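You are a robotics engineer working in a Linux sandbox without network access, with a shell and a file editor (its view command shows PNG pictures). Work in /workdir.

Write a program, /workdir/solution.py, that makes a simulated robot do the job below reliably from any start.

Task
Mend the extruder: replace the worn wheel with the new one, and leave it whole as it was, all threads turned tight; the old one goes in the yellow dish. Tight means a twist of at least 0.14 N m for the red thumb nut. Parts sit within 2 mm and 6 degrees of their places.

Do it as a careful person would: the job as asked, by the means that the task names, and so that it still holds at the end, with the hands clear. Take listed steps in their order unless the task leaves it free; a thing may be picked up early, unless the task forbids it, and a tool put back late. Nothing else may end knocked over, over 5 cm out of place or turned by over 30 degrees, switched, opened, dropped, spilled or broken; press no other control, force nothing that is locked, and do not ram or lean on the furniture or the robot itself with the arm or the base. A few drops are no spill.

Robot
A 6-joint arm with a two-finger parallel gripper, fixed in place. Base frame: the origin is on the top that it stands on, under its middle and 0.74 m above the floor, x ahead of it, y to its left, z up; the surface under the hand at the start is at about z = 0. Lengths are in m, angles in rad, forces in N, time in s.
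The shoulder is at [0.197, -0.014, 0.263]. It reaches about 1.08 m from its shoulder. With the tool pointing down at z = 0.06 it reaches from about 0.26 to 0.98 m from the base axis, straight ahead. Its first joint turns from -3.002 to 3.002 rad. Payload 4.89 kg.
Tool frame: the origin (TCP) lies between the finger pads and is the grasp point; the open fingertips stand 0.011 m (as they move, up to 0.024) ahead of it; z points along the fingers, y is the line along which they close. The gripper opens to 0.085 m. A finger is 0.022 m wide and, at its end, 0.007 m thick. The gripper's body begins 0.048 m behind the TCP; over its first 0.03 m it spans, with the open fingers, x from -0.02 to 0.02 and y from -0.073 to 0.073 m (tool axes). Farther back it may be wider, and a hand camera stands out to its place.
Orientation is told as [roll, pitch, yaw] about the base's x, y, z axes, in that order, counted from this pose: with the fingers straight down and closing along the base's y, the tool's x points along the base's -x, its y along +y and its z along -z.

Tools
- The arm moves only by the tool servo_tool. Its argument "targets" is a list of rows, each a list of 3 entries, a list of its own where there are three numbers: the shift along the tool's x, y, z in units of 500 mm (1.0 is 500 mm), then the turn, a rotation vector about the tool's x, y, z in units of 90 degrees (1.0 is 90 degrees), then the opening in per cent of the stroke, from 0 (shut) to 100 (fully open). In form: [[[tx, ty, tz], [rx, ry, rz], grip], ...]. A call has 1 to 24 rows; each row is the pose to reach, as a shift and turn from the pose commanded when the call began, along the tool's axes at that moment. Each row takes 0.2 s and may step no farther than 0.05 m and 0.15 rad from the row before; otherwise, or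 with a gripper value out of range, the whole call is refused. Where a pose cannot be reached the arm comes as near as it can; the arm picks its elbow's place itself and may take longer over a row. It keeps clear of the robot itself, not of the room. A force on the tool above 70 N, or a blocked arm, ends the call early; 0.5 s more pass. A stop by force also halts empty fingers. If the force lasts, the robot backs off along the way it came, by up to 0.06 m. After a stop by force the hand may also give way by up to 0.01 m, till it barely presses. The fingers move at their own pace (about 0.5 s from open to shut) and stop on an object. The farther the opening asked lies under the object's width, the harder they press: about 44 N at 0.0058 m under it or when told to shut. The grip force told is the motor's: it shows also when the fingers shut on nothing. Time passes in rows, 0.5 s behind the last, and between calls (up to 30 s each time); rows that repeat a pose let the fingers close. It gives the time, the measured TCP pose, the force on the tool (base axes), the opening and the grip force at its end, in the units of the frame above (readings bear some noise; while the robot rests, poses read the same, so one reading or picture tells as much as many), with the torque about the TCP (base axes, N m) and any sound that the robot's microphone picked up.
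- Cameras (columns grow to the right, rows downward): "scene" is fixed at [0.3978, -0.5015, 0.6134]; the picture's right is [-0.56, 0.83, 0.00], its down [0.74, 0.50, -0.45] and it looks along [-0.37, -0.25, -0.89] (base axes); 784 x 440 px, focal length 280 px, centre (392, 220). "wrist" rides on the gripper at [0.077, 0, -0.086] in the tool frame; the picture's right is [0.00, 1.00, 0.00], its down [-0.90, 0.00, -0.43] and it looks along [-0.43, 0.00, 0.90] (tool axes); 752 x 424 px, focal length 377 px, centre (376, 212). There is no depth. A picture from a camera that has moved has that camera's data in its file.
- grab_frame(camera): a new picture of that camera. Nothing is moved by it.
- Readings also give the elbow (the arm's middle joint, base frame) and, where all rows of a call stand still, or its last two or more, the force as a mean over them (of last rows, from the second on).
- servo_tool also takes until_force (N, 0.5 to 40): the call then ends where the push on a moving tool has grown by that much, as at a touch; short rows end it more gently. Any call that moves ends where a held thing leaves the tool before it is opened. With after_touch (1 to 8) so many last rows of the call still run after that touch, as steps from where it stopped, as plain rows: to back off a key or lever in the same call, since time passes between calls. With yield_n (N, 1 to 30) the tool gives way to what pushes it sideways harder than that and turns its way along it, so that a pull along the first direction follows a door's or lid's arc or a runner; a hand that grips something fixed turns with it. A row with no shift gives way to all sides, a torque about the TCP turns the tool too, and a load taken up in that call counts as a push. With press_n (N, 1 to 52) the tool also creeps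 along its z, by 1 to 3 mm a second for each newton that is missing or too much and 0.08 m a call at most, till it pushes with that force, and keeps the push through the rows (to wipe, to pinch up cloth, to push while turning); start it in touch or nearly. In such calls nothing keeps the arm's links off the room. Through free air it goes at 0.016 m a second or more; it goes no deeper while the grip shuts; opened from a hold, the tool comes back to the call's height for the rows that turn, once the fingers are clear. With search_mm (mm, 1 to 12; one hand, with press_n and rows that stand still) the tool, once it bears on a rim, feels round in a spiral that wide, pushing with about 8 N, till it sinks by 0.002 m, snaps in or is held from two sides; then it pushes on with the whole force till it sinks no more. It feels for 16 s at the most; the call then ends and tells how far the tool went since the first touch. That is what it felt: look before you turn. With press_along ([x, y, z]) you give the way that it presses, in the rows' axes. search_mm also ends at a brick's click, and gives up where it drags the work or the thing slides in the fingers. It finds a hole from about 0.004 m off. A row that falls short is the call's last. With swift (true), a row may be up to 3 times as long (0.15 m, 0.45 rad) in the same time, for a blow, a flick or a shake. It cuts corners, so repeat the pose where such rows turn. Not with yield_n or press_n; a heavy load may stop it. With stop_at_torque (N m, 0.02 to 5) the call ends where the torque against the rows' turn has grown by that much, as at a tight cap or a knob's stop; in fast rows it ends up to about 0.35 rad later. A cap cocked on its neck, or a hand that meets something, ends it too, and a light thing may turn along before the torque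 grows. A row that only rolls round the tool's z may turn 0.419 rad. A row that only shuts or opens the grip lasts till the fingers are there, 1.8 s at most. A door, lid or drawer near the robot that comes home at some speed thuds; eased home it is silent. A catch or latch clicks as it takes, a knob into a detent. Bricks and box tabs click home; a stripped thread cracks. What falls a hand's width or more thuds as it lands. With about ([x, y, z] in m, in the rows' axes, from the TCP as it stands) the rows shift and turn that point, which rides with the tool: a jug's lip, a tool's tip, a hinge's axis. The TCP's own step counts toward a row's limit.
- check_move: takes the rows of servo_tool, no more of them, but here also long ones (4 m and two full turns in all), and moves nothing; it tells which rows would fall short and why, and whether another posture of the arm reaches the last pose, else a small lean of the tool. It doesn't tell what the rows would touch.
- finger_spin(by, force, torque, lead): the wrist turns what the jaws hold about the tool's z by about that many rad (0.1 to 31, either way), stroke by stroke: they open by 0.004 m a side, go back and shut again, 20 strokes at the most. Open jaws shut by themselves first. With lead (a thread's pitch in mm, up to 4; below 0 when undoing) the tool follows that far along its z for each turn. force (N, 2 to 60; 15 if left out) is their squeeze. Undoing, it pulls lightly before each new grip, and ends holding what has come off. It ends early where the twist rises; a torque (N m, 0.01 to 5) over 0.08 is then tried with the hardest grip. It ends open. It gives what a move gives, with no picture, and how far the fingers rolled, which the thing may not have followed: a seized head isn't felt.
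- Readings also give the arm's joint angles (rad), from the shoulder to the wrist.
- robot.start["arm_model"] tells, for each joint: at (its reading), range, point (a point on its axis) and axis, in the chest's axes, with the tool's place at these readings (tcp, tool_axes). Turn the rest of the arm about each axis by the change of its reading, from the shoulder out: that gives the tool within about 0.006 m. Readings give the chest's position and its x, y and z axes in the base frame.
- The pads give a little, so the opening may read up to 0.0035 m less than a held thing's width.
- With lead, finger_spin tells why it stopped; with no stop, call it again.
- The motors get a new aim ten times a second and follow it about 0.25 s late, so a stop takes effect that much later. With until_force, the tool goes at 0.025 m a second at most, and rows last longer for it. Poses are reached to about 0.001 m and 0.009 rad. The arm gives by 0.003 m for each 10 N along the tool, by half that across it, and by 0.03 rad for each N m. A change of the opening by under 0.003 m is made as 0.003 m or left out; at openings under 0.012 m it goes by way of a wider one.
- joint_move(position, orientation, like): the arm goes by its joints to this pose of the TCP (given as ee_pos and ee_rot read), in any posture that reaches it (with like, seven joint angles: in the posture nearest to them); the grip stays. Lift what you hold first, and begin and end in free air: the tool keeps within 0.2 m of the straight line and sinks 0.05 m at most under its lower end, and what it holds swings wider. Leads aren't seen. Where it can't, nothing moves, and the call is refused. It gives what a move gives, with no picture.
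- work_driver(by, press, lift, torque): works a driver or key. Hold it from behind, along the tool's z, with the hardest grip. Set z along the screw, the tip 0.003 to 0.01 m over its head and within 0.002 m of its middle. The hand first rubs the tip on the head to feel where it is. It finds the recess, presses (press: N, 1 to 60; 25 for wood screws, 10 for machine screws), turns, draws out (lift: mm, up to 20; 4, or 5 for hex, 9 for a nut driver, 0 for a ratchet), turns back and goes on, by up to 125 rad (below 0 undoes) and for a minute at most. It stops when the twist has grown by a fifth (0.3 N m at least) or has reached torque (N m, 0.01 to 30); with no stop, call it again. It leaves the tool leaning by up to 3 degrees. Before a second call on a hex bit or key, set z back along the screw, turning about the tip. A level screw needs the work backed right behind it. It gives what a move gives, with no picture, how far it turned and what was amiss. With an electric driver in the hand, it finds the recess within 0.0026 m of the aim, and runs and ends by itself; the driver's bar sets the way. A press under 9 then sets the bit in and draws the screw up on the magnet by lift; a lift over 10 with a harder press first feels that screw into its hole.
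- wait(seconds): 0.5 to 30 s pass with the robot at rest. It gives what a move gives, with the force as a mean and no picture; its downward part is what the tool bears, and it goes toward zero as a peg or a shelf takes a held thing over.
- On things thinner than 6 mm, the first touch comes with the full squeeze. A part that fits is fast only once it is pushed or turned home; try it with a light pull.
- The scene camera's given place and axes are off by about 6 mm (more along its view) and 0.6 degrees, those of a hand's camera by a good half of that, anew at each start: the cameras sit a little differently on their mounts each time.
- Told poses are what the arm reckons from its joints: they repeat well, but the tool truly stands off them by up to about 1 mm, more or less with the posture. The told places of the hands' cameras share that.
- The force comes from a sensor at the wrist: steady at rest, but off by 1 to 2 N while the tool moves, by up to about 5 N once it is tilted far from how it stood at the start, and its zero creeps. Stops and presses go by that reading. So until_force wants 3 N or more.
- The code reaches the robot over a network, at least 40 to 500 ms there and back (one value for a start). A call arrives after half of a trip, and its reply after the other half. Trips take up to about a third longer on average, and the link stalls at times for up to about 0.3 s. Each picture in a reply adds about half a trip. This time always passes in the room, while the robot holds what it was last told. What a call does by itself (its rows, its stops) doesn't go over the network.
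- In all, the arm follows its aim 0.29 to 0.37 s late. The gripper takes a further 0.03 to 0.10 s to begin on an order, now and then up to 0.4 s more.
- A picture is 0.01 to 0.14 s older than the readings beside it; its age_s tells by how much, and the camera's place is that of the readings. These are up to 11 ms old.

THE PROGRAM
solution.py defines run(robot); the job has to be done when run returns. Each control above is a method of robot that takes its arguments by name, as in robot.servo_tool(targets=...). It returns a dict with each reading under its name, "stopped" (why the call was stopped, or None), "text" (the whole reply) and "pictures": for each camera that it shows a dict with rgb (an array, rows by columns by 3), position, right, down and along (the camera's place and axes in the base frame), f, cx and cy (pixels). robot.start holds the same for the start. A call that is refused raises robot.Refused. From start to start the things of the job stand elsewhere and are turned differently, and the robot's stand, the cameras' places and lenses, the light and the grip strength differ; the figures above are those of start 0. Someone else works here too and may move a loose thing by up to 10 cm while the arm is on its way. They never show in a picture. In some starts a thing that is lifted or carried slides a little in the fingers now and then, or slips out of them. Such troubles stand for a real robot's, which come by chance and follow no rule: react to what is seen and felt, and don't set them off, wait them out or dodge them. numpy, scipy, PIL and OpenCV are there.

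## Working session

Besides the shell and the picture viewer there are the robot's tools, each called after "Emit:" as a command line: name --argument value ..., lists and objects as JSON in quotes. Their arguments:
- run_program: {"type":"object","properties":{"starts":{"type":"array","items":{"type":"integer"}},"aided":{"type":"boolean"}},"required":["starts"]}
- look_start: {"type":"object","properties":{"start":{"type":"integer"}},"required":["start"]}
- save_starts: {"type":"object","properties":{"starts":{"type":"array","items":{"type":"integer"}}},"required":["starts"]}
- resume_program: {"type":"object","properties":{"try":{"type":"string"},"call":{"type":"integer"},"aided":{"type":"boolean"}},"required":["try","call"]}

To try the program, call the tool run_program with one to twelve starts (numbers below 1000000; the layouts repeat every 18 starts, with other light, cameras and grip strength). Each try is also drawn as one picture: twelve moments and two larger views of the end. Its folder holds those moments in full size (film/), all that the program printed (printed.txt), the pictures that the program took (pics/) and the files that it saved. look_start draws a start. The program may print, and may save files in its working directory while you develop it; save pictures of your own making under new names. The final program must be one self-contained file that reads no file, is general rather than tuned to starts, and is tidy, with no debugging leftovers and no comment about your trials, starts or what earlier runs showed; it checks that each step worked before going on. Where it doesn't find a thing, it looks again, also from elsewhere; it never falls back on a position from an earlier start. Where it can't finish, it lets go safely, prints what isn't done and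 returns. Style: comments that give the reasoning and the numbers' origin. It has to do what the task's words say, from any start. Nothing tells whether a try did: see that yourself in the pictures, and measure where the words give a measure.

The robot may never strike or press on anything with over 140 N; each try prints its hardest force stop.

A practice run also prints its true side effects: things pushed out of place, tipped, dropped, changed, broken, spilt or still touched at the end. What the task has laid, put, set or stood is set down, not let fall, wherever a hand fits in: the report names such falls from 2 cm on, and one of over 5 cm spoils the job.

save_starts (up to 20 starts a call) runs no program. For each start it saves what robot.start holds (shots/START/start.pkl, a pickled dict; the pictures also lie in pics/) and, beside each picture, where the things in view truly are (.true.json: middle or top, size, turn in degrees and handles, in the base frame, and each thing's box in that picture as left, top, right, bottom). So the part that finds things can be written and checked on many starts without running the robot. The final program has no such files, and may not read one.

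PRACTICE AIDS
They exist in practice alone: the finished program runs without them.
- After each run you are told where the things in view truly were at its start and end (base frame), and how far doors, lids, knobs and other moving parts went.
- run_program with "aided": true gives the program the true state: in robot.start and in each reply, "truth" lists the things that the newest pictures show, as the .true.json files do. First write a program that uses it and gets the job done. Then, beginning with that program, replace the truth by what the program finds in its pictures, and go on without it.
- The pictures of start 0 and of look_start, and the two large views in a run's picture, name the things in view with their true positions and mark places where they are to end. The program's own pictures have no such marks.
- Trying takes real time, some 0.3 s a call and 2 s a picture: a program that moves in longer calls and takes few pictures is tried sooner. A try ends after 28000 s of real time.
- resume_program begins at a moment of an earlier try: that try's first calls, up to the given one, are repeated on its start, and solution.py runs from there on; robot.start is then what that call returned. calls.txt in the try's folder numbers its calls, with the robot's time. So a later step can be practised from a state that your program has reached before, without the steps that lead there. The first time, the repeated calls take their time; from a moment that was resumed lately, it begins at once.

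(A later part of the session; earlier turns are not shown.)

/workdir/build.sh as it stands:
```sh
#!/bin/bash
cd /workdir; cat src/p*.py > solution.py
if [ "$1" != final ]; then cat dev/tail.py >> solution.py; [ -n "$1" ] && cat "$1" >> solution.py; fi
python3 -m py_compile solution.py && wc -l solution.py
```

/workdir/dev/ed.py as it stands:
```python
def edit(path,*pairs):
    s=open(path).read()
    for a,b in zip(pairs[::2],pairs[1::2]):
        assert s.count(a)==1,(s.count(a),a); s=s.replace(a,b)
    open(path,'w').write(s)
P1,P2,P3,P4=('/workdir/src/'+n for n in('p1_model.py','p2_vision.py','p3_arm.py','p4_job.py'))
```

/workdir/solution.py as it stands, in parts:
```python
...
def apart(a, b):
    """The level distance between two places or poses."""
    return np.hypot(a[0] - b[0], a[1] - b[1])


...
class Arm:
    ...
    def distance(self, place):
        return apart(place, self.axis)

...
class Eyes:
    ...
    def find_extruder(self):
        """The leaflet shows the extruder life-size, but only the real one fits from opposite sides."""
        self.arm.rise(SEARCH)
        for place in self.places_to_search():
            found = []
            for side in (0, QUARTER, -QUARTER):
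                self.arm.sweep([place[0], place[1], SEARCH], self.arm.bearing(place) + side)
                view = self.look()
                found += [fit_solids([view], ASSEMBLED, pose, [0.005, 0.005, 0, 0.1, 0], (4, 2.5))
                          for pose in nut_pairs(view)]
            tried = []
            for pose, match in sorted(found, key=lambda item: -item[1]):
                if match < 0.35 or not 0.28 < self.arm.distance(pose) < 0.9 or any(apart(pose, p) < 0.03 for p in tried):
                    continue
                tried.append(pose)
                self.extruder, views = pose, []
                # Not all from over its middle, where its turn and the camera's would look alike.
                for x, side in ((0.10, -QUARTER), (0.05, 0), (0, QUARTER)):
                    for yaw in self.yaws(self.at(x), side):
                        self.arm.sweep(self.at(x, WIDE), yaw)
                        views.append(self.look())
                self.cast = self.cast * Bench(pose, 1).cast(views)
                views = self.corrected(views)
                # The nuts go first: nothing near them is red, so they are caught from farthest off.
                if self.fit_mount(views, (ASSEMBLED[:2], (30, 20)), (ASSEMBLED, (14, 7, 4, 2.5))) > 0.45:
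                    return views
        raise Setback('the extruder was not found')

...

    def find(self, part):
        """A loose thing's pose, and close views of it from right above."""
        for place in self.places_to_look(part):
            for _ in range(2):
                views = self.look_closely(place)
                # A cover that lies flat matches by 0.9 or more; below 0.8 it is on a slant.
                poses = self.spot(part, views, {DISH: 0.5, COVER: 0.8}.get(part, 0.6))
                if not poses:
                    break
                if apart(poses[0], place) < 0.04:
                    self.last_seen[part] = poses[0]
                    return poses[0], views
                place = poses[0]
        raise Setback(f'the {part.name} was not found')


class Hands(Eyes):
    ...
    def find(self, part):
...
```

```bash
cd /workdir && cat src/p1_model.py; cat dev/tail.py; cat dev/lt.sh; cat dev/mkresume.sh; cat dev/trouble.py; cat dev/f8.py
```

```text
"""Mend the extruder: nuts and cover off, worn wheel into the dish, new wheel on, cover and nuts back.

Everything is found in pictures by fitting the outlines of simple solids to edges. Each step begins with
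a look, is checked by touch or by sight, and is tried again from what is seen if a part slips or is moved.
Lengths are in m, angles in rad. A pose is (x, y, z, yaw, pitch) of a thing's middle.
"""
import itertools
from dataclasses import dataclass

import cv2
import numpy as np
from scipy import ndimage
from scipy.optimize import least_squares
from scipy.spatial.transform import Rotation

UP = np.array([0.0, 0.0, 1.0])
QUARTER = np.pi / 2


class Setback(Exception):
    """A step went wrong in a way that a fresh look and another try may mend."""


def wrap(angle):
    return (angle + np.pi) % (2 * np.pi) - np.pi


def turn(yaw, pitch=0.0):
    cy, sy, cp, sp = np.cos(yaw), np.sin(yaw), np.cos(pitch), np.sin(pitch)
    return np.array([[cy * cp, -sy, cy * sp], [sy * cp, cy, sy * sp], [-sp, 0.0, cp]])


def posed(points, pose):
    return np.asarray(points) @ turn(pose[3], pose[4]).T + pose[:3]


def apart(a, b):
    """The level distance between two places or poses."""
    return np.hypot(a[0] - b[0], a[1] - b[1])


def box(low, high):
    return np.array(list(itertools.product(*zip(low, high))), float)


def lattice(low, high, spacing):
    """Points that fill a box."""
    lines = [np.linspace(a, b, int(abs(b - a) / spacing) + 2) for a, b in zip(low, high)]
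    return np.array(list(itertools.product(*lines)))


def prism(length, width, radius, low, high):
    """Corners of an upright prism on a rounded rectangle; a cylinder if the radius fills it."""
    angle = (np.arange(32) + 0.5) * np.pi / 16
    way = np.c_[np.cos(angle), np.sin(angle)]
    rim = np.sign(way) * [length / 2 - radius, width / 2 - radius] + radius * way
    return np.vstack([np.c_[rim, np.full(len(rim), z)] for z in (low, high)])


def cylinder(radius, low, high):
    return prism(2 * radius, 2 * radius, radius, low, high)


# ---------------------------------------------------------------- the things and their measures
# Sizes are as the things measure in calibrated pictures and by touch. The extruder's frame has its
# origin on the jig's plate under the shaft, and x along the studs, away from the robot.

STUD_X, STUD_RADIUS, BORE_RADIUS = 0.038, 0.0024, 0.0027
THREAD_PITCH = 0.8                  # mm, M5
WHEEL_SEAT, SHAFT_TOP = 0.0555, 0.0805
COVER_SEAT, NUT_SEAT, STUD_TOP = 0.0735, 0.0825, 0.0935
THREAD_START = 0.0875               # a loose nut sinks to here over the stud's plain tip
FOOT = box((-0.064, -0.049, 0.0), (0.064, 0.049, 0.006))            # dark, with the nest around it
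DECK = box((-0.0497, -0.0228, 0.0457), (0.0497, 0.0228, 0.0548))    # the orange plate
FITTING = np.array([0.011, 0.032, 0.063])       # the blue caps on the filament guides, one on each side
PLATE_HALF, PLATE_SHIFT, PLATE_THICKNESS = (0.30, 0.12), 0.015, 0.0095
DISH_FLOOR, DISH_WALL = 0.0035, 0.004
# The extruder's fixed blocks as (x from, x to, |y| from, |y| to, top), with x toward the guides:
# foot and nest, deck, guides, idler, shaft, and the two posts with their studs.
BLOCKS = [(-0.064, 0.064, 0, 0.049, 0.006), (-0.050, 0.050, 0, 0.023, WHEEL_SEAT), (0.005, 0.017, 0.014, 0.036, 0.069),
          (0.010, 0.023, 0, 0.007, 0.069), (-0.003, 0.003, 0, 0.003, SHAFT_TOP),
          (-0.045, -0.031, 0, 0.007, STUD_TOP), (0.031, 0.045, 0, 0.007, STUD_TOP)]
# The guides begin 5.5 mm from the shaft's cross line; pads of 22 mm pass them when set back by 7 mm.
WHEEL_AHEAD = 0.007


@dataclass(frozen=True, eq=False)
class Part:
    name: str
    colour: str           # the picture map in which it stands out
    length: float
    width: float          # across the jaws
    height: float
    solid: np.ndarray     # what makes its outline, about its middle
    x: float = 0.0        # its place on the extruder,
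    seat: float = 0.0     # the height of its underside there,
    pin_top: float = 0.0  # and the top of the pins that it goes over

    @property
    def round(self):
        return self.length == self.width

    def mouth(self, face):
        """The mouth of its bore on the upper (1) or lower (-1) face."""
        return cylinder(BORE_RADIUS, face * self.height / 2, face * self.height / 2)

    def half_height(self, pitch):
        return (abs(np.cos(pitch)) * self.height + abs(np.sin(pitch)) * self.length) / 2


# Only the upper 10 mm of a nut are knurled; the narrow boss under them tells which way up it lies.
BOSS_HEIGHT = 0.0028
KNURL, BOSS = cylinder(0.0103, BOSS_HEIGHT - 0.0065, 0.0065), cylinder(0.0063, -0.0065, BOSS_HEIGHT - 0.0065)
FAR_NUT = Part('far thumb nut', 'red', 0.022, 0.022, 0.013, KNURL, STUD_X, NUT_SEAT, STUD_TOP)
NEAR_NUT = Part('near thumb nut', 'red', 0.022, 0.022, 0.013, KNURL, -STUD_X, NUT_SEAT, STUD_TOP)
WHEEL = cylinder(0.0089, -0.0075, 0.0079)
NEW_WHEEL = Part('new wheel', 'brass', 0.018, 0.018, 0.016, WHEEL, 0.0, WHEEL_SEAT, SHAFT_TOP)
WORN_WHEEL = Part('worn wheel', 'dark', 0.018, 0.018, 0.016, WHEEL, 0.0, WHEEL_SEAT, SHAFT_TOP)
COVER = Part('cover', 'dark', 0.100, 0.046, 0.009, box((-0.0499, -0.0229, -0.0045), (0.0499, 0.0229, 0.0045)),
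             0.0, COVER_SEAT, STUD_TOP)
COVER_ON_EDGE = Part('cover', 'dark', 0.100, 0.009, 0.046, COVER.solid[:, [0, 2, 1]])
DISH = Part('dish', 'yellow', 0.090, 0.076, 0.020, prism(0.090, 0.076, 0.008, -0.010, 0.010))
NUTS, WHEELS = (FAR_NUT, NEAR_NUT), (NEW_WHEEL, WORN_WHEEL)

# The task asks for 0.14 N m; the margin covers the sensor's noise and the drag of the fingers.
TIGHTEN_TO = 0.25

# Heights of the TCP over the plate: carried parts clear the nuts by 14 mm at CARRY, the camera sees
# a hand's reach around at CLOSE and the whole plate at WIDE. SEARCH (base frame) is above all table things.
CARRY, CLOSE, WIDE, SEARCH = 0.137, 0.150, 0.300, 0.42
# The fingers open 6 mm a side around a part, and are told 10 mm under its width: that is the full
# squeeze, and if they find nothing they do not swing on down into the plate. Their tips keep 2.5 mm off it.
ROOMY, SQUEEZE, TIP_GAP = 0.012, 0.010, 0.0025
# How far the hand can pitch at plate height while its camera and its links still pass over loose parts.
PITCH_BACK, PITCH_FORTH = -0.45, 0.85
NEAREST = 0.30                      # any nearer to the first joint, check_move has the wrist meet the shoulder
TRIES = 8


def fingertip(opening):
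    """How far the fingertips stand below the TCP; they swing on an arc from 24 mm (shut) to 11 mm (open)."""
    return float(np.interp(opening, [0, 0.022, 0.034, 0.046, 0.060, 0.085],
                           [0.0242, 0.024, 0.0231, 0.0215, 0.0187, 0.011]))


def finger_boxes(opening):
    """Pads, their backs, knuckles and links as (low, high) corners, from the TCP in the hand's axes."""
    inner, tip = opening / 2, -fingertip(opening)
    side = [(0.011, inner + 0.0075, 0.0, 0.038), (0.0075, inner + 0.0155, 0.006, 0.038),
            (0.014, inner + 0.018, 0.036, 0.070), (0.014, inner + 0.038, 0.042, 0.070),
            (0.020, min(inner + 0.055, 0.073), 0.055, 0.070)]
    return [((-half, sign * inner, tip + low), (half, sign * outer, tip + high))
            for half, outer, low, high in side for sign in (-1, 1)]


# The gripper's body as the robot's description gives it, the camera's housing around its place, and the wrist.
BODY_BOXES = [((-0.020, -0.073, 0.048), (0.020, 0.073, 0.078)), ((-0.105, -0.045, 0.065), (0.040, 0.045, 0.110)),
              ((-0.060, -0.060, 0.130), (0.060, 0.060, 0.300))]


def underside(boxes, pitch=0.0):
    """The lowest points of pitched boxes, about 1 cm apart."""
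    points = np.vstack([lattice(*corners, 0.01) for corners in boxes]) @ turn(0, pitch).T
    points = points[np.argsort(points[:, 2])]
    return points[np.unique(np.round(points[:, :2] / 0.004), axis=0, return_index=True)[1]]



# ======== development logging
import pickle as _pk, traceback as _tb, functools as _ft
_LOG = open('log.txt', 'w'); _N = [0]; _DEPTH = [0]; _STATE = {}; _LEAF = [(9, 9)]
def _f(x):
    if isinstance(x, np.ndarray): return '[' + ' '.join('%.4f' % v for v in x.ravel()[:11]) + ']'
    if isinstance(x, (float, np.floating)): return '%.4f' % x
    if isinstance(x, (tuple, list)): return '(' + ', '.join(_f(v) for v in x[:6]) + ')'
    if isinstance(x, Part): return x.name
    if isinstance(x, View): return 'V%d' % getattr(x, 'n', -1)
    if callable(x): return getattr(x, '__name__', '?')
    return str(x)
def _log(*a): _LOG.write(' ' * _DEPTH[0] + ' '.join(map(_f, a)) + '\n'); _LOG.flush()
class _Robot:
    def __init__(s, r): s.r, s.start, s.Refused = r, r.start, r.Refused
    def __getattr__(s, name):
        def call(**kw):
            _N[0] += 1
            r = getattr(s.r, name)(**kw)
            if name == 'grab_frame':
                T = r.get('truth')
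                for t in T or ():
                    if 'leaflet' in t['name'] and apart(t['centre'], _LEAF[0]) > 0.002: _LEAF[0] = t['centre']; _log('LEAFLET', t['centre'])
                _log('#%d look' % _N[0], '' if not T else '; '.join('%s %s y%s t%s' % (t['name'][-7:], t.get('centre'), t['yaw'], t.get('tilt')) for t in T if t['name'] in ('red thumb nut', 'extruder cover', 'worn wheel', 'new wheel', 'yellow dish')))
            elif name == 'check_move':
                _log('#%d check' % _N[0], r['text'][:70])
            else:
                extra = [l for l in r['text'].split('\n') if not l.startswith(('t:', 'ee_', 'wrist_f', 'mean f', 'torque:', 'gripper_w', 'finger_f', 'joint', 'elbow', 'chest', 'stopped', 'strokes'))]
                _log('#%d' % _N[0], name[:5], {k: v for k, v in kw.items() if k != 'targets'} or '', 't', r['t'], r['ee_pos'], r['ee_rot'], 'F', r['wrist_force'], 'T', r['torque'], 'w', r['gripper_width'], ' | '.join(extra)[:160], '' if not r.get('stopped') else 'STOP ' + ('touch' if 'changed by as much' in r['stopped'] else r['stopped'][:90]))
            return r
        return call
def _wrap(cls, name):
    fn = getattr(cls, name)
    @_ft.wraps(fn)
    def w(self, *a, **k):
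        _log('>', name, *[x for x in a if not (isinstance(x, np.ndarray) and x.ndim > 1)]); _DEPTH[0] += 1
        try: r = fn(self, *a, **k)
        except Exception as e: _DEPTH[0] -= 1; _log('<!', name, repr(e)); raise
        _DEPTH[0] -= 1
        if r is not None or name in ('on_pin', 'spot'): _log('<', name, r)
        if name in ('inspect', 'survey', 'fit_mount'): _log('  extruder', self.extruder, *([self.mount, self.cast, self.bench and self.bench.facing] if name != 'inspect' else []))
        if name in ('take', 'follow_slide'): _log('  in_hand', self.in_hand, self.in_hand_match)
        return r
    setattr(cls, name, w)
for _n in 'survey find_extruder fit_mount inspect on_pin mouth_of_thread spot find free_spot best_grip grasp take follow_slide pick_up put_down thread_on lift_off take_off scrap worn_wheel_in_dish put_on check_dish stand_clear lay_out_cover push_out slanting_grips grasp_at'.split():
    _wrap(Job, _n)
_fa = fit_any_way_up
def fit_any_way_up(part, views, guess):
    r = _fa(part, views, guess); _log('  fit', part.colour, r[0], 'm', r[1]); return r
_eh = Job.empty_hand
def _eh2(self):
    if self.held: _log('> empty_hand', self.held)
    return _eh(self)
Job.empty_hand = _eh2
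_fs = fit_solids
def fit_solids(views, solids, pose, *a, **k):
    r = _fs(views, solids, pose, *a, **k); _log('  fit', solids[-1][1], r[0], 'm', r[1]); return r
_look = Eyes.look
def _look2(self):
    v = _look(self); v.n = _N[0]
    _STATE[_N[0]] = dict(cam={k: x for k, x in v.picture.items() if k != 'rgb'}, reply={k: self.arm.reply[k] for k in ('ee_pos', 'ee_rot', 'gripper_width')}, mount=self.mount, cast=self.cast, extruder=self.extruder.copy(), facing=self.bench and self.bench.facing, fitted=[p.name for p in self.fitted], last_seen={_f(k): x for k, x in self.last_seen.items()})
    _pk.dump(_STATE, open('state.pk', 'wb'))
    return v
Eyes.look = _look2
_run = run
def run(robot):
    try: _run(_Robot(robot))
    except Exception: _log(_tb.format_exc()); print(_tb.format_exc()[-700:])
_sc = Bench.slanting_cover
def _sc2(self, views, *a):
    r = _sc(self, views, *a); _log('  slanting', r[0], np.abs(r[1][2]), 'match', r[2]); return r
Bench.slanting_cover = _sc2
#!/bin/bash
# lt.sh RUN FROM TO PATTERN [WIDTH]: compact log; truth only for things matching PATTERN
sed -n "$2,$3p" /workdir/runs/$1/log.txt | python3 -c "
import sys,re
last=None
for l in sys.stdin:
    l=l.rstrip()
    if ' look' in l and '#' in l:
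        h,_,t=l.partition(' look')
        t='; '.join(x.strip() for x in t.split('; ') if re.search(r'$4',x))
        if t==last: continue
        last=t; l=h+' look '+t
    elif re.search(r'servo  t .* w [0-9.]* *$',l) and not '$6': continue
    elif re.search(r'fit .* m 0\.[0-4]',l) or re.search(r'> (spot|best_grip|take |find|free_spot|on_pin|follow_slide|inspect|mouth)|< (find|inspect)|every row is',l): continue
    l=re.sub(r' T \([^)]*\)','',l).replace(' 0.0000]',']').replace('thumb ','')
    l=re.sub(r'(\.\d*?[1-9]|\.\d)0+([,) \]])',r'\1\2',l); l=re.sub(r' +',' ',l)
    print(l[:${5:-200}])
"
#!/bin/bash
# mkresume.sh RUN CALL START TESTFILE
cd /workdir
python3 - $3 > /tmp/head.py <<'P'
import pickle,sys,json,numpy as np
s=pickle.load(open(f'/workdir/shots/{sys.argv[1]}/start.pkl','rb'))
print('_MODEL =',repr({k:np.array(v).tolist() for k,v in s['arm_model'].items()}))
P
python3 dev/resume.py $1 $2 >> /tmp/head.py
cat dev/trouble.py $4 >> /tmp/head.py
./build.sh /tmp/head.py
def _roll(job, part, p0=-0.45, p1=0.85, yaw=None):
    """take with pitch p0, set down with pitch p1"""
    _log('> TROUBLE roll', part)
    pose, views = job.find(part)
    if yaw is None:
        yaw = job.extruder[3] if abs(np.sin(pose[4])) < 0.5 else pose[3] + np.pi * (np.cos(pose[3] - job.extruder[3]) < 0)
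    spot = job.free_spot(part, job.from_both_sides(), 0.85)
    job.take(part, pose, yaw, p0)
    tcp = spot[:3] + 0.006 * UP - turn(spot[3], p1) @ job.in_hand[:3]
    job.arm.rise(job.level(CARRY)); job.arm.move(np.r_[tcp[:2], job.arm.aim[2]], spot[3], p1)
    job.arm.move(tcp + 0.02 * UP); job.arm.lower(tcp[2] - 0.02, 4)
    job.last_seen[part] = spot; job.release()
def _drop(job, part, x, y, z=CARRY, yaw=0.0, pitch=0.0):
    _log('> TROUBLE drop', part, x, y, z)
    job.pick_up(part)
    job.travel(posed([x, y, z], job.extruder), job.extruder[3] + yaw, pitch, rest=1)
    job.arm.jaws(0.06); job.empty_hand()
def _repark(job, part):
    job.pick_up(part, job.ahead(part)); job.put_down(job.free_spot(part, job.overview()))
def _test(fn):
    def run(robot):
        try: fn(_restore(_Robot(robot)))
        except Exception: _log(_tb.format_exc()); print(_tb.format_exc()[-700:])
    return run
@_test
def run(job):
    print(job.attempt(_repark, job, COVER))
    for x, y, yaw in ((0.0, 0.0, 0.8), (0.075, 0.0, 0.1), (0.0, 0.03, 0), (-0.01, -0.05, 1.4), (0.012, 0.002, 0.02), (0, -0.068, 0.03)):
        _drop(job, COVER, x, y, CARRY, yaw, 0)
        ok = job.attempt(_repark, job, COVER)
        print('drop', x, y, yaw, ok)
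        if not ok: break
    job.overview()
TRIES = 5
def _ptl(self, part):
    if part in self.last_seen:
        yield self.last_seen[part]
    yield from [p for p in self.spot(part, self.from_both_sides(0.0), 0.7)[:1]]
Eyes.places_to_look = _ptl
```

```bash
cd /workdir && cat src/p2_vision.py
```

```text
# ---------------------------------------------------------------- pictures

# Middle and half width of each colour's hue, in degrees. Hue stays put under shade and glare.
HUES = {'red': (-1, 9), 'orange': (19, 8), 'brass': (37, 11), 'yellow': (51, 15), 'blue': (215, 25)}


class Camera:
    """A pinhole camera at its told pose, corrected by its mount's error (shift and turn in its own axes)."""

    def __init__(self, picture, mount):
        told = np.array([picture['right'], picture['down'], picture['along']], float)
        self.position = np.array(picture['position']) + mount[:3] @ told
        self.axes = Rotation.from_rotvec(mount[3:]).as_matrix() @ told
        self.f, self.centre = picture['f'], np.array([picture['cx'], picture['cy']]) - 0.5

    def project(self, points):
        local = (points - self.position) @ self.axes.T
        return self.centre + self.f * local[..., :2] / np.maximum(local[..., 2:], 1e-3)

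    def ray(self, pixel):
        return np.r_[(pixel - self.centre) / self.f, 1.0] @ self.axes

    def refer_to(self, origin, axes):
        """Take places in another frame from now on."""
        self.position, self.axes = (self.position - origin) @ axes, self.axes @ axes


def sample(image, pixels, outside=0):
    """The image between its pixels, at a list or a table of places."""
    table = np.clip(pixels, -9, 9999).astype(np.float32).reshape(len(pixels), -1, 2)
    values = cv2.remap(image, table[..., 0], table[..., 1], cv2.INTER_LINEAR, borderValue=outside)
    return values.reshape(pixels.shape[:-1] + image.shape[2:])


class View:
    """A picture, freed of its colour cast, with its camera, its colour maps and the region that the fingers hide."""

    def __init__(self, picture, mount=(0.0,) * 6, cast=1.0, fingers=()):
        self.picture, self.fingers, self.camera, self.maps = picture, fingers, Camera(picture, np.array(mount)), {}
        self.rgb = cv2.GaussianBlur((np.asarray(picture['rgb']) / 255 / cast).astype(np.float32), (0, 0), 0.7)
        self.hidden = self.mask(fingers)
        self.hidden[:3] = self.hidden[-3:] = self.hidden[:, :3] = self.hidden[:, -3:] = 1

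    def mask(self, solids):
        mask = np.zeros(self.rgb.shape[:2], np.uint8)
        for solid in solids:
            corners = np.round(self.camera.project(solid)).clip(-9999, 9999).astype(np.int32)
            cv2.fillConvexPoly(mask, cv2.convexHull(corners), 1)
        return mask

    def map(self, colour):
        """Higher where a pixel has that colour. 'dark' and 'steel' are logarithms, so only their steps count."""
        if colour not in self.maps:
            hue, saturation, value = cv2.split(cv2.cvtColor(self.rgb, cv2.COLOR_RGB2HSV))
            # The 0.04 keeps the grain of nearly black pixels from counting as colour or contrast.
            vivid = np.clip((saturation * value / (value + 0.04) - 0.2) / 0.25, 0, 1)
            if colour in HUES:
                middle, half = HUES[colour]
                off = np.abs((hue - middle + 180) % 360 - 180)
                self.maps[colour] = vivid * np.clip((half - off) / 4 + 0.5, 0, 1)
            else:
                self.maps[colour] = {'vivid': vivid, 'dark': -np.log(value + 0.04),
                                     'steel': np.log(self.rgb.min(axis=2) + 0.04)}[colour]
        return self.maps[colour]

    def share(self, colour, solid):
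        """The mean of a colour map over what shows of a solid."""
        inside = self.mask([solid]) > self.hidden
        return float(self.map(colour)[inside].mean()) if inside.any() else 0.0

    def blobs(self, colour, z, smallest, largest):
        """Places of the patches of a colour that would have a diameter in that range at the height z."""
        mask = cv2.morphologyEx((self.map(colour) > 0.4).astype(np.uint8), cv2.MORPH_CLOSE, np.ones((3, 3), np.uint8))
        places = []
        for contour in cv2.findContours(mask, cv2.RETR_EXTERNAL, cv2.CHAIN_APPROX_NONE)[0]:
            hull = cv2.convexHull(contour)
            moments = cv2.moments(hull)
            if moments['m00'] < 4:
                continue
            ray = self.camera.ray(np.array([moments['m10'], moments['m01']]) / moments['m00'])
            depth = (z - self.camera.position[2]) / min(ray[2], -1e-3)
            area = (moments['m00'] + cv2.arcLength(hull, True) / 2) / np.linalg.norm(ray)
            if smallest < 2 * np.sqrt(area / np.pi) * depth / self.camera.f < largest:
                places.append(self.camera.position + depth * ray)
        return places


def trace(view, camera, solid, colour, reach):
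    """Look for a convex solid's edge within `reach` pixels of its outline.

    Returns points of the outline (as blends of the solid's corners), their outward normals, the edge
    found along each normal, and how clear it is, from 0 to 1. The colour map tells which edge is the
    solid's own; the steepest change of the picture tells exactly where it lies.
    """
    corners = camera.project(solid)
    first = cv2.convexHull(corners.astype(np.float32), returnPoints=False)[:, 0]
    second = np.roll(first, -1)
    sides = corners[second] - corners[first]
    lengths = np.linalg.norm(sides, axis=1) + 1e-9
    ends = np.cumsum(lengths)
    along = np.linspace(0, ends[-1], int(np.clip(ends[-1] / 3, 24, 160)), endpoint=False)
    side, rows = np.searchsorted(ends, along, side='right'), np.arange(len(along))
    rest = (ends[side] - along) / lengths[side]
    blend = np.zeros((len(along), len(solid)))
    blend[rows, first[side]] = rest
    blend[rows, second[side]] += 1 - rest
    points = camera.project(blend @ solid)
    normals = sides[side][:, ::-1] * [1, -1] / lengths[side, None]

    # Samples lie half a pixel apart: the map's drop is taken over 4 pixels, the slope over one.
    steps = np.arange(-reach - 2, reach + 2.1, 0.5)
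    lines = points[:, None] + normals[:, None] * steps[:, None]
    member, rgb, steps = sample(view.map(colour), lines), sample(view.rgb, lines), steps[4:-4]
    drop = np.clip(member[:, :-8] - member[:, 8:], 0, 0.6)
    slope = np.linalg.norm(rgb[:, 5:-3] - rgb[:, 3:-5], axis=2)
    level = 2 * np.linalg.norm(rgb, axis=2).mean(axis=1, keepdims=True) + 0.1
    score = drop * slope / level * (1 - 0.5 * (steps / reach) ** 2)
    best = score.argmax(axis=1).clip(1, len(steps) - 2)
    before, peak, after = (slope[rows, best + k] for k in (-1, 0, 1))
    between = np.clip((after - before) / (2 * np.maximum(2 * peak - before - after, 1e-6)), -1, 1)
    edges = points + normals * (steps[best] + 0.5 * between)[:, None]
    clear = np.clip(score[rows, best] / 0.015, 0, 1) * (drop[rows, best] > 0.12)
    seen = (sample(view.hidden, points, 1) | sample(view.hidden, edges, 1)) == 0
    return blend[seen], normals[seen], edges[seen], clear[seen]


def fit(scene, guess, spread, reaches=(8, 4, 2.5), stiffness=0.5):
    """Adjust values till the outlines of scene(values), a list of (view, camera, solid, colour), lie on edges.

    `spread` is how far each value may be off (0 holds it); going that far costs as much as one edge
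    point that misses by `stiffness` pixels. Returns the values and, for each solid, the share of its
    visible outline that lies on a clear edge (nan where it is out of sight).
    """
    guess, spread = np.array(guess, float), np.array(spread, float)
    scale = np.diag(spread)[spread > 0]
    change = np.zeros(len(scale))

    def misses(trial):
        items = scene(guess + trial @ scale)
        return [((camera.project(blend @ solid) - edges) * normals).sum(axis=1)
                for (_, camera, solid, _), (blend, normals, edges, _) in zip(items, traces)]

    def residuals(trial):
        # Cauchy's loss, on the edges alone: one that is far off belongs to something else.
        miss = np.concatenate(misses(trial)) / (reach / 4)
        return np.r_[np.sign(miss) * np.sqrt(np.log1p(miss ** 2) * weight) * reach / 4, trial * stiffness]

    for reach in reaches:
        traces = [trace(*item, reach) for item in scene(guess + change @ scale)]
        weight = np.concatenate([clear for *_, clear in traces])
        change = least_squares(residuals, change, max_nfev=15).x
    matches = [np.mean((np.abs(miss) < 1.3) * clear) if len(miss) > 8 else np.nan
               for miss, (*_, clear) in zip(misses(change), traces)]
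    return guess + change @ scale, np.array(matches)


def mean_match(matches):
    seen = matches[~np.isnan(matches)]
    return float(seen.mean()) if len(seen) else 0.0


def fit_solids(views, solids, pose, spread, reaches=(8, 4, 2.5)):
    """The pose of a rigid group of (solid, colour) in these views, and how well it matches."""
    pose, matches = fit(lambda p: [(view, view.camera, posed(solid, p), colour)
                                   for view in views for solid, colour in solids], pose, spread, reaches)
    return pose, mean_match(matches)


def fit_loose(part, views, pose, spread, reaches=(8, 4, 2.5)):
    """The same for a loose part. A round one also shows the mouth of its bore, on the face turned to the camera."""
    shown = [(view, part.solid, part.colour) for view in views]
    for view in views if part.round else ():
        sight = view.camera.position - pose[:3]
        facing = turn(pose[3], pose[4])[:, 2] @ sight / np.linalg.norm(sight)
        if abs(facing) > 0.5:
            shown.append((view, part.mouth(np.sign(facing)), 'dark'))
    pose, matches = fit(lambda p: [(view, view.camera, posed(solid, p), colour) for view, solid, colour in shown],
                        pose, spread, reaches)
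    return pose, mean_match(matches)


def coloured_as(part, pose, views):
    """Glare may pale a part in one view, so the best view counts."""
    solid = posed(part.solid, pose)
    if part.colour == 'dark':
        return np.mean([view.share('vivid', solid) for view in views]) < 0.55
    return max(view.share(part.colour, solid) for view in views) > 0.45


def turned_over(pose):
    """A nut's other pose with the same outline: the knurl stays, and the boss changes sides."""
    pitch = pose[4] - np.pi if pose[4] > 1 - np.pi else pose[4] + np.pi
    return np.r_[posed(BOSS_HEIGHT * UP, pose), pose[3], pitch]


def upside_down(pose, upright_z, before):
    """A nut stays as it was stood. One that has fallen or rolled is upside down if its knurl lies lower by the boss."""
    if before is not None and apart(pose, before) < 0.005 and abs(np.sin(before[4])) < 0.5:
        return np.cos(before[4]) < 0
    return 0.5 < (upright_z - pose[2]) / BOSS_HEIGHT < 1.5


def fit_any_way_up(part, views, guess):
    """Fit a part as it stands; if that is poor, also lying on its side."""
    pose, match = fit_loose(part, views, guess, [0.003, 0.003, 0.004, 0.1 * (not part.round), 0])
    if not part.round or match > 0.9:
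        return pose, match
    lying = [fit_loose(part, views, np.r_[guess[:2], guess[2] + (part.width - part.height) / 2, yaw, -QUARTER],
                       [0.003, 0.003, 0.004, 0.4, 0], (8, 5, 3, 2.5)) for yaw in np.arange(4) * np.pi / 4]
    side, side_match = max(lying, key=lambda way: way[1])
    if part in NUTS:
        other = np.r_[turned_over(side)[:3], side[3] + np.pi, -QUARTER]
        side = max(side, other, key=lambda way: sum(view.share('red', posed(BOSS, way)) for view in views))
    return (pose, match) if match > side_match else (side, side_match)


def on_extruder(part):
    return part.solid + [part.x, 0, part.seat + part.height / 2], part.colour


ASSEMBLED = [on_extruder(part) for part in (FAR_NUT, NEAR_NUT, COVER)]


def nut_pairs(view):
    """Poses of the extruder that pairs of red patches, a stud spacing apart, would stand for."""
    level = PLATE_THICKNESS + NUT_SEAT + FAR_NUT.height / 2
    for a, b in itertools.combinations(view.blobs('red', level, 0.012, 0.036), 2):
        middle, gap = (a + b) / 2, b - a
        if abs(np.linalg.norm(gap) - 2 * STUD_X) < 0.012:
            gap *= np.sign(gap[:2] @ middle[:2])
            yield np.array([middle[0], middle[1], PLATE_THICKNESS, np.arctan2(gap[1], gap[0]), 0.0])


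class Bench:
    """The jig and the table around it, seen from above on a grid in the extruder's frame."""

    CELL = 0.002
    X, Y = np.meshgrid(np.arange(-0.44, 0.44, CELL), np.arange(-0.34, 0.34, CELL), indexing='ij')

    def __init__(self, pose, facing):
        self.pose, self.facing = pose.copy(), facing
        self.past_edge = np.maximum(np.abs(self.X) - PLATE_HALF[0],
                                    np.abs(self.Y - facing * PLATE_SHIFT) - PLATE_HALF[1])
        # Deck, cover and nuts overhang the plate and hide it from the camera.
        self.head = posed(box((-0.051, -0.024, 0.045), (0.051, 0.024, NUT_SEAT + FAR_NUT.height)), pose)

    def under(self, pose, length, width):
        """The cells of a rectangle about a pose."""
        local = (self.points(0.0) - pose[:3]) @ turn(pose[3])
        return (np.abs(local[..., 0]) < length / 2) & (np.abs(local[..., 1]) < width / 2)

    def cells(self, points):
        local = (points - self.pose[:3]) @ turn(self.pose[3])
        index = np.round((local[..., :2] - [self.X[0, 0], self.Y[0, 0]]) / self.CELL).astype(int)
        return tuple(np.moveaxis(index.clip(0, np.array(self.X.shape) - 1), -1, 0))

    def points(self, height):
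        return posed(np.dstack([self.X, self.Y, np.full(self.X.shape, height)]), self.pose)

    def flatten(self, view, image, height):
        """An image laid on the level plane at that height, and where the view shows that plane."""
        pixels = view.camera.project(self.points(height))
        hidden = view.hidden | view.mask([self.head] if height < WHEEL_SEAT else [])
        return sample(image, pixels), sample(hidden, pixels, 1) == 0

    def cast(self, views):
        """The tint that light and camera give to the plate, which is a neutral pale grey."""
        flats = [self.flatten(view, view.rgb, 0.0) for view in views]
        colour = np.median(np.vstack([rgb[seen & (self.past_edge < -0.035)] for rgb, seen in flats]), axis=0)
        return colour / colour.mean()

    def likely_poses(self, part, views, level, region, count):
        """Where in the region a patch of the part's shape and colour stands out most from its surroundings."""
        height = level + part.height / 2
        yaws = [0.0] if part.round else np.arange(12) * np.pi / 12
        x, y = np.meshgrid(*[np.arange(-38, 39) * self.CELL] * 2, indexing='ij')
        total, seen_by = np.zeros((2, len(yaws)) + self.X.shape)
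        for view in views:
            image, seen = self.flatten(view, view.map(part.colour), height)
            layers = np.dstack([image * seen, seen]).astype(np.float32)
            for k, yaw in enumerate(yaws):
                u, v = x * np.cos(yaw) + y * np.sin(yaw), y * np.cos(yaw) - x * np.sin(yaw)
                out = np.maximum(abs(u) - part.length / 2, abs(v) - part.width / 2)
                out = np.hypot(x, y) - part.width / 2 if part.round else out
                # The ring keeps 5 mm off, since a slanting view draws a part out by about half its height.
                core, ring = (cv2.filter2D(layers, -1, kernel / kernel.sum(), borderType=cv2.BORDER_CONSTANT)
                              for kernel in (out < -0.001, (out > 0.005) & (out < 0.011)))
                enough = (core[..., 1] > 0.6) & (ring[..., 1] > 0.35)
                step = core[..., 0] / np.maximum(core[..., 1], 0.1) - ring[..., 0] / np.maximum(ring[..., 1], 0.1)
                total[k] += enough * np.tanh(step)
                seen_by[k] += enough
        score, poses = total / (seen_by + 0.2) * region, []
        while len(poses) < count and score.max() > 0.15:
            k, i, j = np.unravel_index(score.argmax(), score.shape)
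            poses.append(np.r_[posed([self.X[i, j], self.Y[i, j], height], self.pose), self.pose[3] + yaws[k], 0.0])
            score[:, np.hypot(self.X - self.X[i, j], self.Y - self.Y[i, j]) < 0.8 * part.width] = 0
        return poses

    def slanting_cover(self, views, region):
        """The cover's middle and axes at whatever slant it has, and how well that matches.

        Random poses climb to where their silhouettes take in the most dark pixels and the fewest others;
        the best of them, and the likeliest level ones, are then fitted to edges. Darkness outside the region
        or on the extruder's foot tells nothing.
        """
        plate, maps = self.points(0.0)[region], []
        for view in views:
            telling = view.mask([plate]) > view.mask([posed(FOOT, self.pose)])
            # Broad shadows are taken off. Even under glare the cover is then darker than the plate by 0.3.
            dark = np.clip(ndimage.white_tophat(view.map('dark'), 91) / 0.25 - 1, -1, 1)
            maps.append(np.minimum(np.minimum(dark, 1 - 2 * view.map('vivid')), telling) * (1 - view.hidden))
        half = COVER.solid[-1]
        points = lattice(-0.85 * half, 0.85 * half, 0.012)

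        def score(trials):
            axes = Rotation.from_rotvec(trials[:, 3:]).as_matrix()
            placed = points @ axes.transpose(0, 2, 1) + trials[:, None, :3]
            total = -100 * np.maximum(self.pose[2] - PLATE_THICKNESS - placed[..., 2].min(axis=1), 0)
            for view, image in zip(views, maps):
                sight = trials[:, :3] - view.camera.position
                area = np.abs(np.einsum('ni,nij->nj', sight, axes)) @ (half[2] / half) / np.linalg.norm(sight, axis=1)
                total += area * sample(image, view.camera.project(placed)).mean(axis=1)
            return total

        random = np.random.default_rng(0)
        trials = np.c_[random.choice(plate, 30000) + np.outer(random.uniform(0, 0.11, 30000), UP),
                       Rotation.random(30000, random).as_rotvec()]
        trials = trials[np.argsort(-score(trials))[:200]]
        for size in np.geomspace(1, 0.1, 30):
            moved = trials + random.normal(size=(20, *trials.shape)) * size * np.repeat([0.01, 0.3], 3)
            moved[0] = trials
            trials = moved[score(moved.reshape(-1, 6)).reshape(20, -1).argmax(axis=0), np.arange(len(trials))]

        def scene(values):
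            solid = Rotation.from_rotvec(values[3:]).apply(COVER.solid) + values[:3]
            return [(view, view.camera, solid, COVER.colour) for view in views]

        level = self.likely_poses(COVER, views, 0.0, self.past_edge < 0.03, 4)
        guesses = [*trials[np.argsort(-score(trials))[:60:3]], *(np.r_[pose[:3], pose[3] * UP] for pose in level)]
        values, matches = max((fit(scene, guess, np.repeat([0.005, 0.1], 3), (12, 8, 4, 2.5)) for guess in guesses),
                              key=lambda item: np.nansum(item[1]))
        return values[:3], Rotation.from_rotvec(values[3:]).as_matrix(), mean_match(matches)

    def bare(self, views, ignore=()):
        """The cells that some view shows as plain and pale, and those that only the solids in `ignore` hide."""
        bare, covered, taken = np.zeros((3,) + self.X.shape, bool)
        for view in views:
            # Shadows here are soft, so a band-pass tells the edges of things from them.
            dark = view.map('dark')
            busy = np.abs(cv2.GaussianBlur(dark, (0, 0), 1) - cv2.GaussianBlur(dark, (0, 0), 2.5)) > 0.035
            plain = ~ndimage.binary_dilation(busy, np.ones((3, 3)))
            plain &= (view.map('vivid') < 0.6) & (dark < np.median(dark) + 1.3)
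            ignored = cv2.dilate(view.mask(ignore), np.ones((11, 11), np.uint8))
            flat, seen = self.flatten(view, np.dstack([plain, ignored]), 0.0)
            bare |= seen & (flat[..., 0] > flat[..., 1])
            covered |= seen & (flat[..., 1] > 0)
            taken |= seen & ~flat.any(axis=2)
        bare |= covered & ~taken
        # An enclosed plain patch no larger than the dish is the top of something, or glare on it.
        labels = ndimage.label(bare)[0]
        return bare & (np.bincount(labels.ravel())[labels] * self.CELL ** 2 > DISH.length * DISH.width)

    def open_table(self, views):
        """Where parts may lie: around the plate, up to the foot of the leaflet, which shows them in print."""
        seen = np.any([self.flatten(view, view.hidden, 0.0)[1] for view in views], axis=0)
        beside = seen & ~self.bare(views) & (self.past_edge > 0) & (np.abs(self.X) < 0.15)
        large = self.Y[ndimage.binary_opening(beside, np.ones((25, 25)))]
        left, right = large[large > 0].min(initial=1), large[large < 0].max(initial=-1)
        return (self.past_edge < 0.2) & (self.Y < left + 0.02) & (self.Y > right - 0.02)

    def heights(self, views, fitted, dish=None, ignore=()):
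        """How high things may stand on each cell; `fitted` are the parts now on the extruder."""
        bare = self.bare(views, ignore)
        # Specks are grain, and the plate's edge shows as a line that is thinner than any part.
        bare = np.where(np.abs(self.past_edge) < 0.012,
                        *(~ndimage.binary_opening(~bare, np.ones((size, size))) for size in (8, 3)))
        # No loose thing is higher than a nut on its side; beside the plate a leaflet may rise at about 55 degrees.
        heights = np.where(bare, -PLATE_THICKNESS * (self.past_edge > 0.004),
                           FAR_NUT.width * np.ceil(np.maximum(1, 1.4 * self.past_edge / FAR_NUT.width)))
        if dish is not None:
            heights[self.under(dish, DISH.length, DISH.width)] = FAR_NUT.width
            heights[self.under(dish, DISH.length - 2 * DISH_WALL, DISH.width - 2 * DISH_WALL)] = DISH_FLOOR
        x, y = self.facing * self.X, np.abs(self.Y)
        for x_from, x_to, y_from, y_to, top in BLOCKS:
            heights[(x >= x_from) & (x <= x_to) & (y >= y_from) & (y <= y_to)] = top
        for part in fitted:
            cells = (np.abs(self.X - part.x) <= part.length / 2) & (y <= part.width / 2)
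            heights[cells] = np.maximum(heights[cells], part.seat + part.height)
        return heights

    def room(self, heights, points, places, yaws):
        """For each yaw and place (all at one height), how far these points stay from what stands as high as they."""
        gaps = np.ones((len(yaws), len(places)))
        tops = np.unique(heights)
        bands = np.searchsorted(tops, places[0][2] - self.pose[2] + points[:, 2] - 0.0005).clip(1)
        for band in np.unique(bands[bands < len(tops)]):
            clear = heights < tops[band]
            distance = (ndimage.distance_transform_edt(clear) - ndimage.distance_transform_edt(~clear)) * self.CELL
            for k, yaw in enumerate(yaws):
                cells = self.cells(places[:, None] + points[bands == band] @ turn(yaw).T)
                gaps[k] = np.minimum(gaps[k], distance[cells].min(axis=1))
        return gaps
```

```bash
cd /workdir && python3 - <<'E'
exec(open('/workdir/dev/ed.py').read())
edit(P4, """                if match < 0.35 or not 0.28 < self.arm.distance(pose) < 0.9 or any(apart(pose, p) < 0.03 for p in tried):
                    continue
""", """                reachable = 0.28 < self.arm.distance(pose) < 0.9
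                if match < 0.35 or not reachable or any(apart(pose, other) < 0.03 for other in tried):
                    continue
""", """    def find(self, part):
        try:
            return super().find(part)
""", """    def find(self, part):
        \"\"\"As the eyes find it; a cover that lies flat nowhere is laid out first.\"\"\"
        try:
            return super().find(part)
""")
E
./build.sh final; awk 'length>120{print FILENAME": "FNR}' solution.py; python3 -m pyflakes solution.py 2>&1 | head; ./build.sh; cat dev/resume.py | head -30; ls runs | tail -8
```

```text
1421 solution.py
python3.13: No module named pyflakes
1494 solution.py
# dev: make a header that restores the job's state of an earlier run at a look
import sys,pickle,numpy as np
run,n=sys.argv[1],int(sys.argv[2])
st=pickle.load(open(f'/workdir/runs/{run}/state.pk','rb'))[n]
a=lambda x:'np.array(%r)'%np.round(np.array(x,float),6).tolist()
print(f'''
_P = {{p.name: p for p in NUTS + WHEELS + (COVER, DISH)}}
def _restore(robot):
    robot.start.setdefault('arm_model', _MODEL)
    job = Job(robot)
    job.mount, job.cast, job.extruder = {a(st['mount'])}, {a(st['cast'])}, {a(st['extruder'])}
    job.bench = Bench(job.extruder, {st['facing']})
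    job.open_table = job.bench.open_table(job.from_both_sides())
    job.fitted = {{_P[n] for n in {st['fitted']!r}}}
    job.last_seen = {{{', '.join('_P[%r]: %s'%(k,a(v)) for k,v in st['last_seen'].items())}}}
    return job
''')
029_start9
030_start9
031_start9
032_start9
033_start9
034_start9
035_start9
cal0.pk
```

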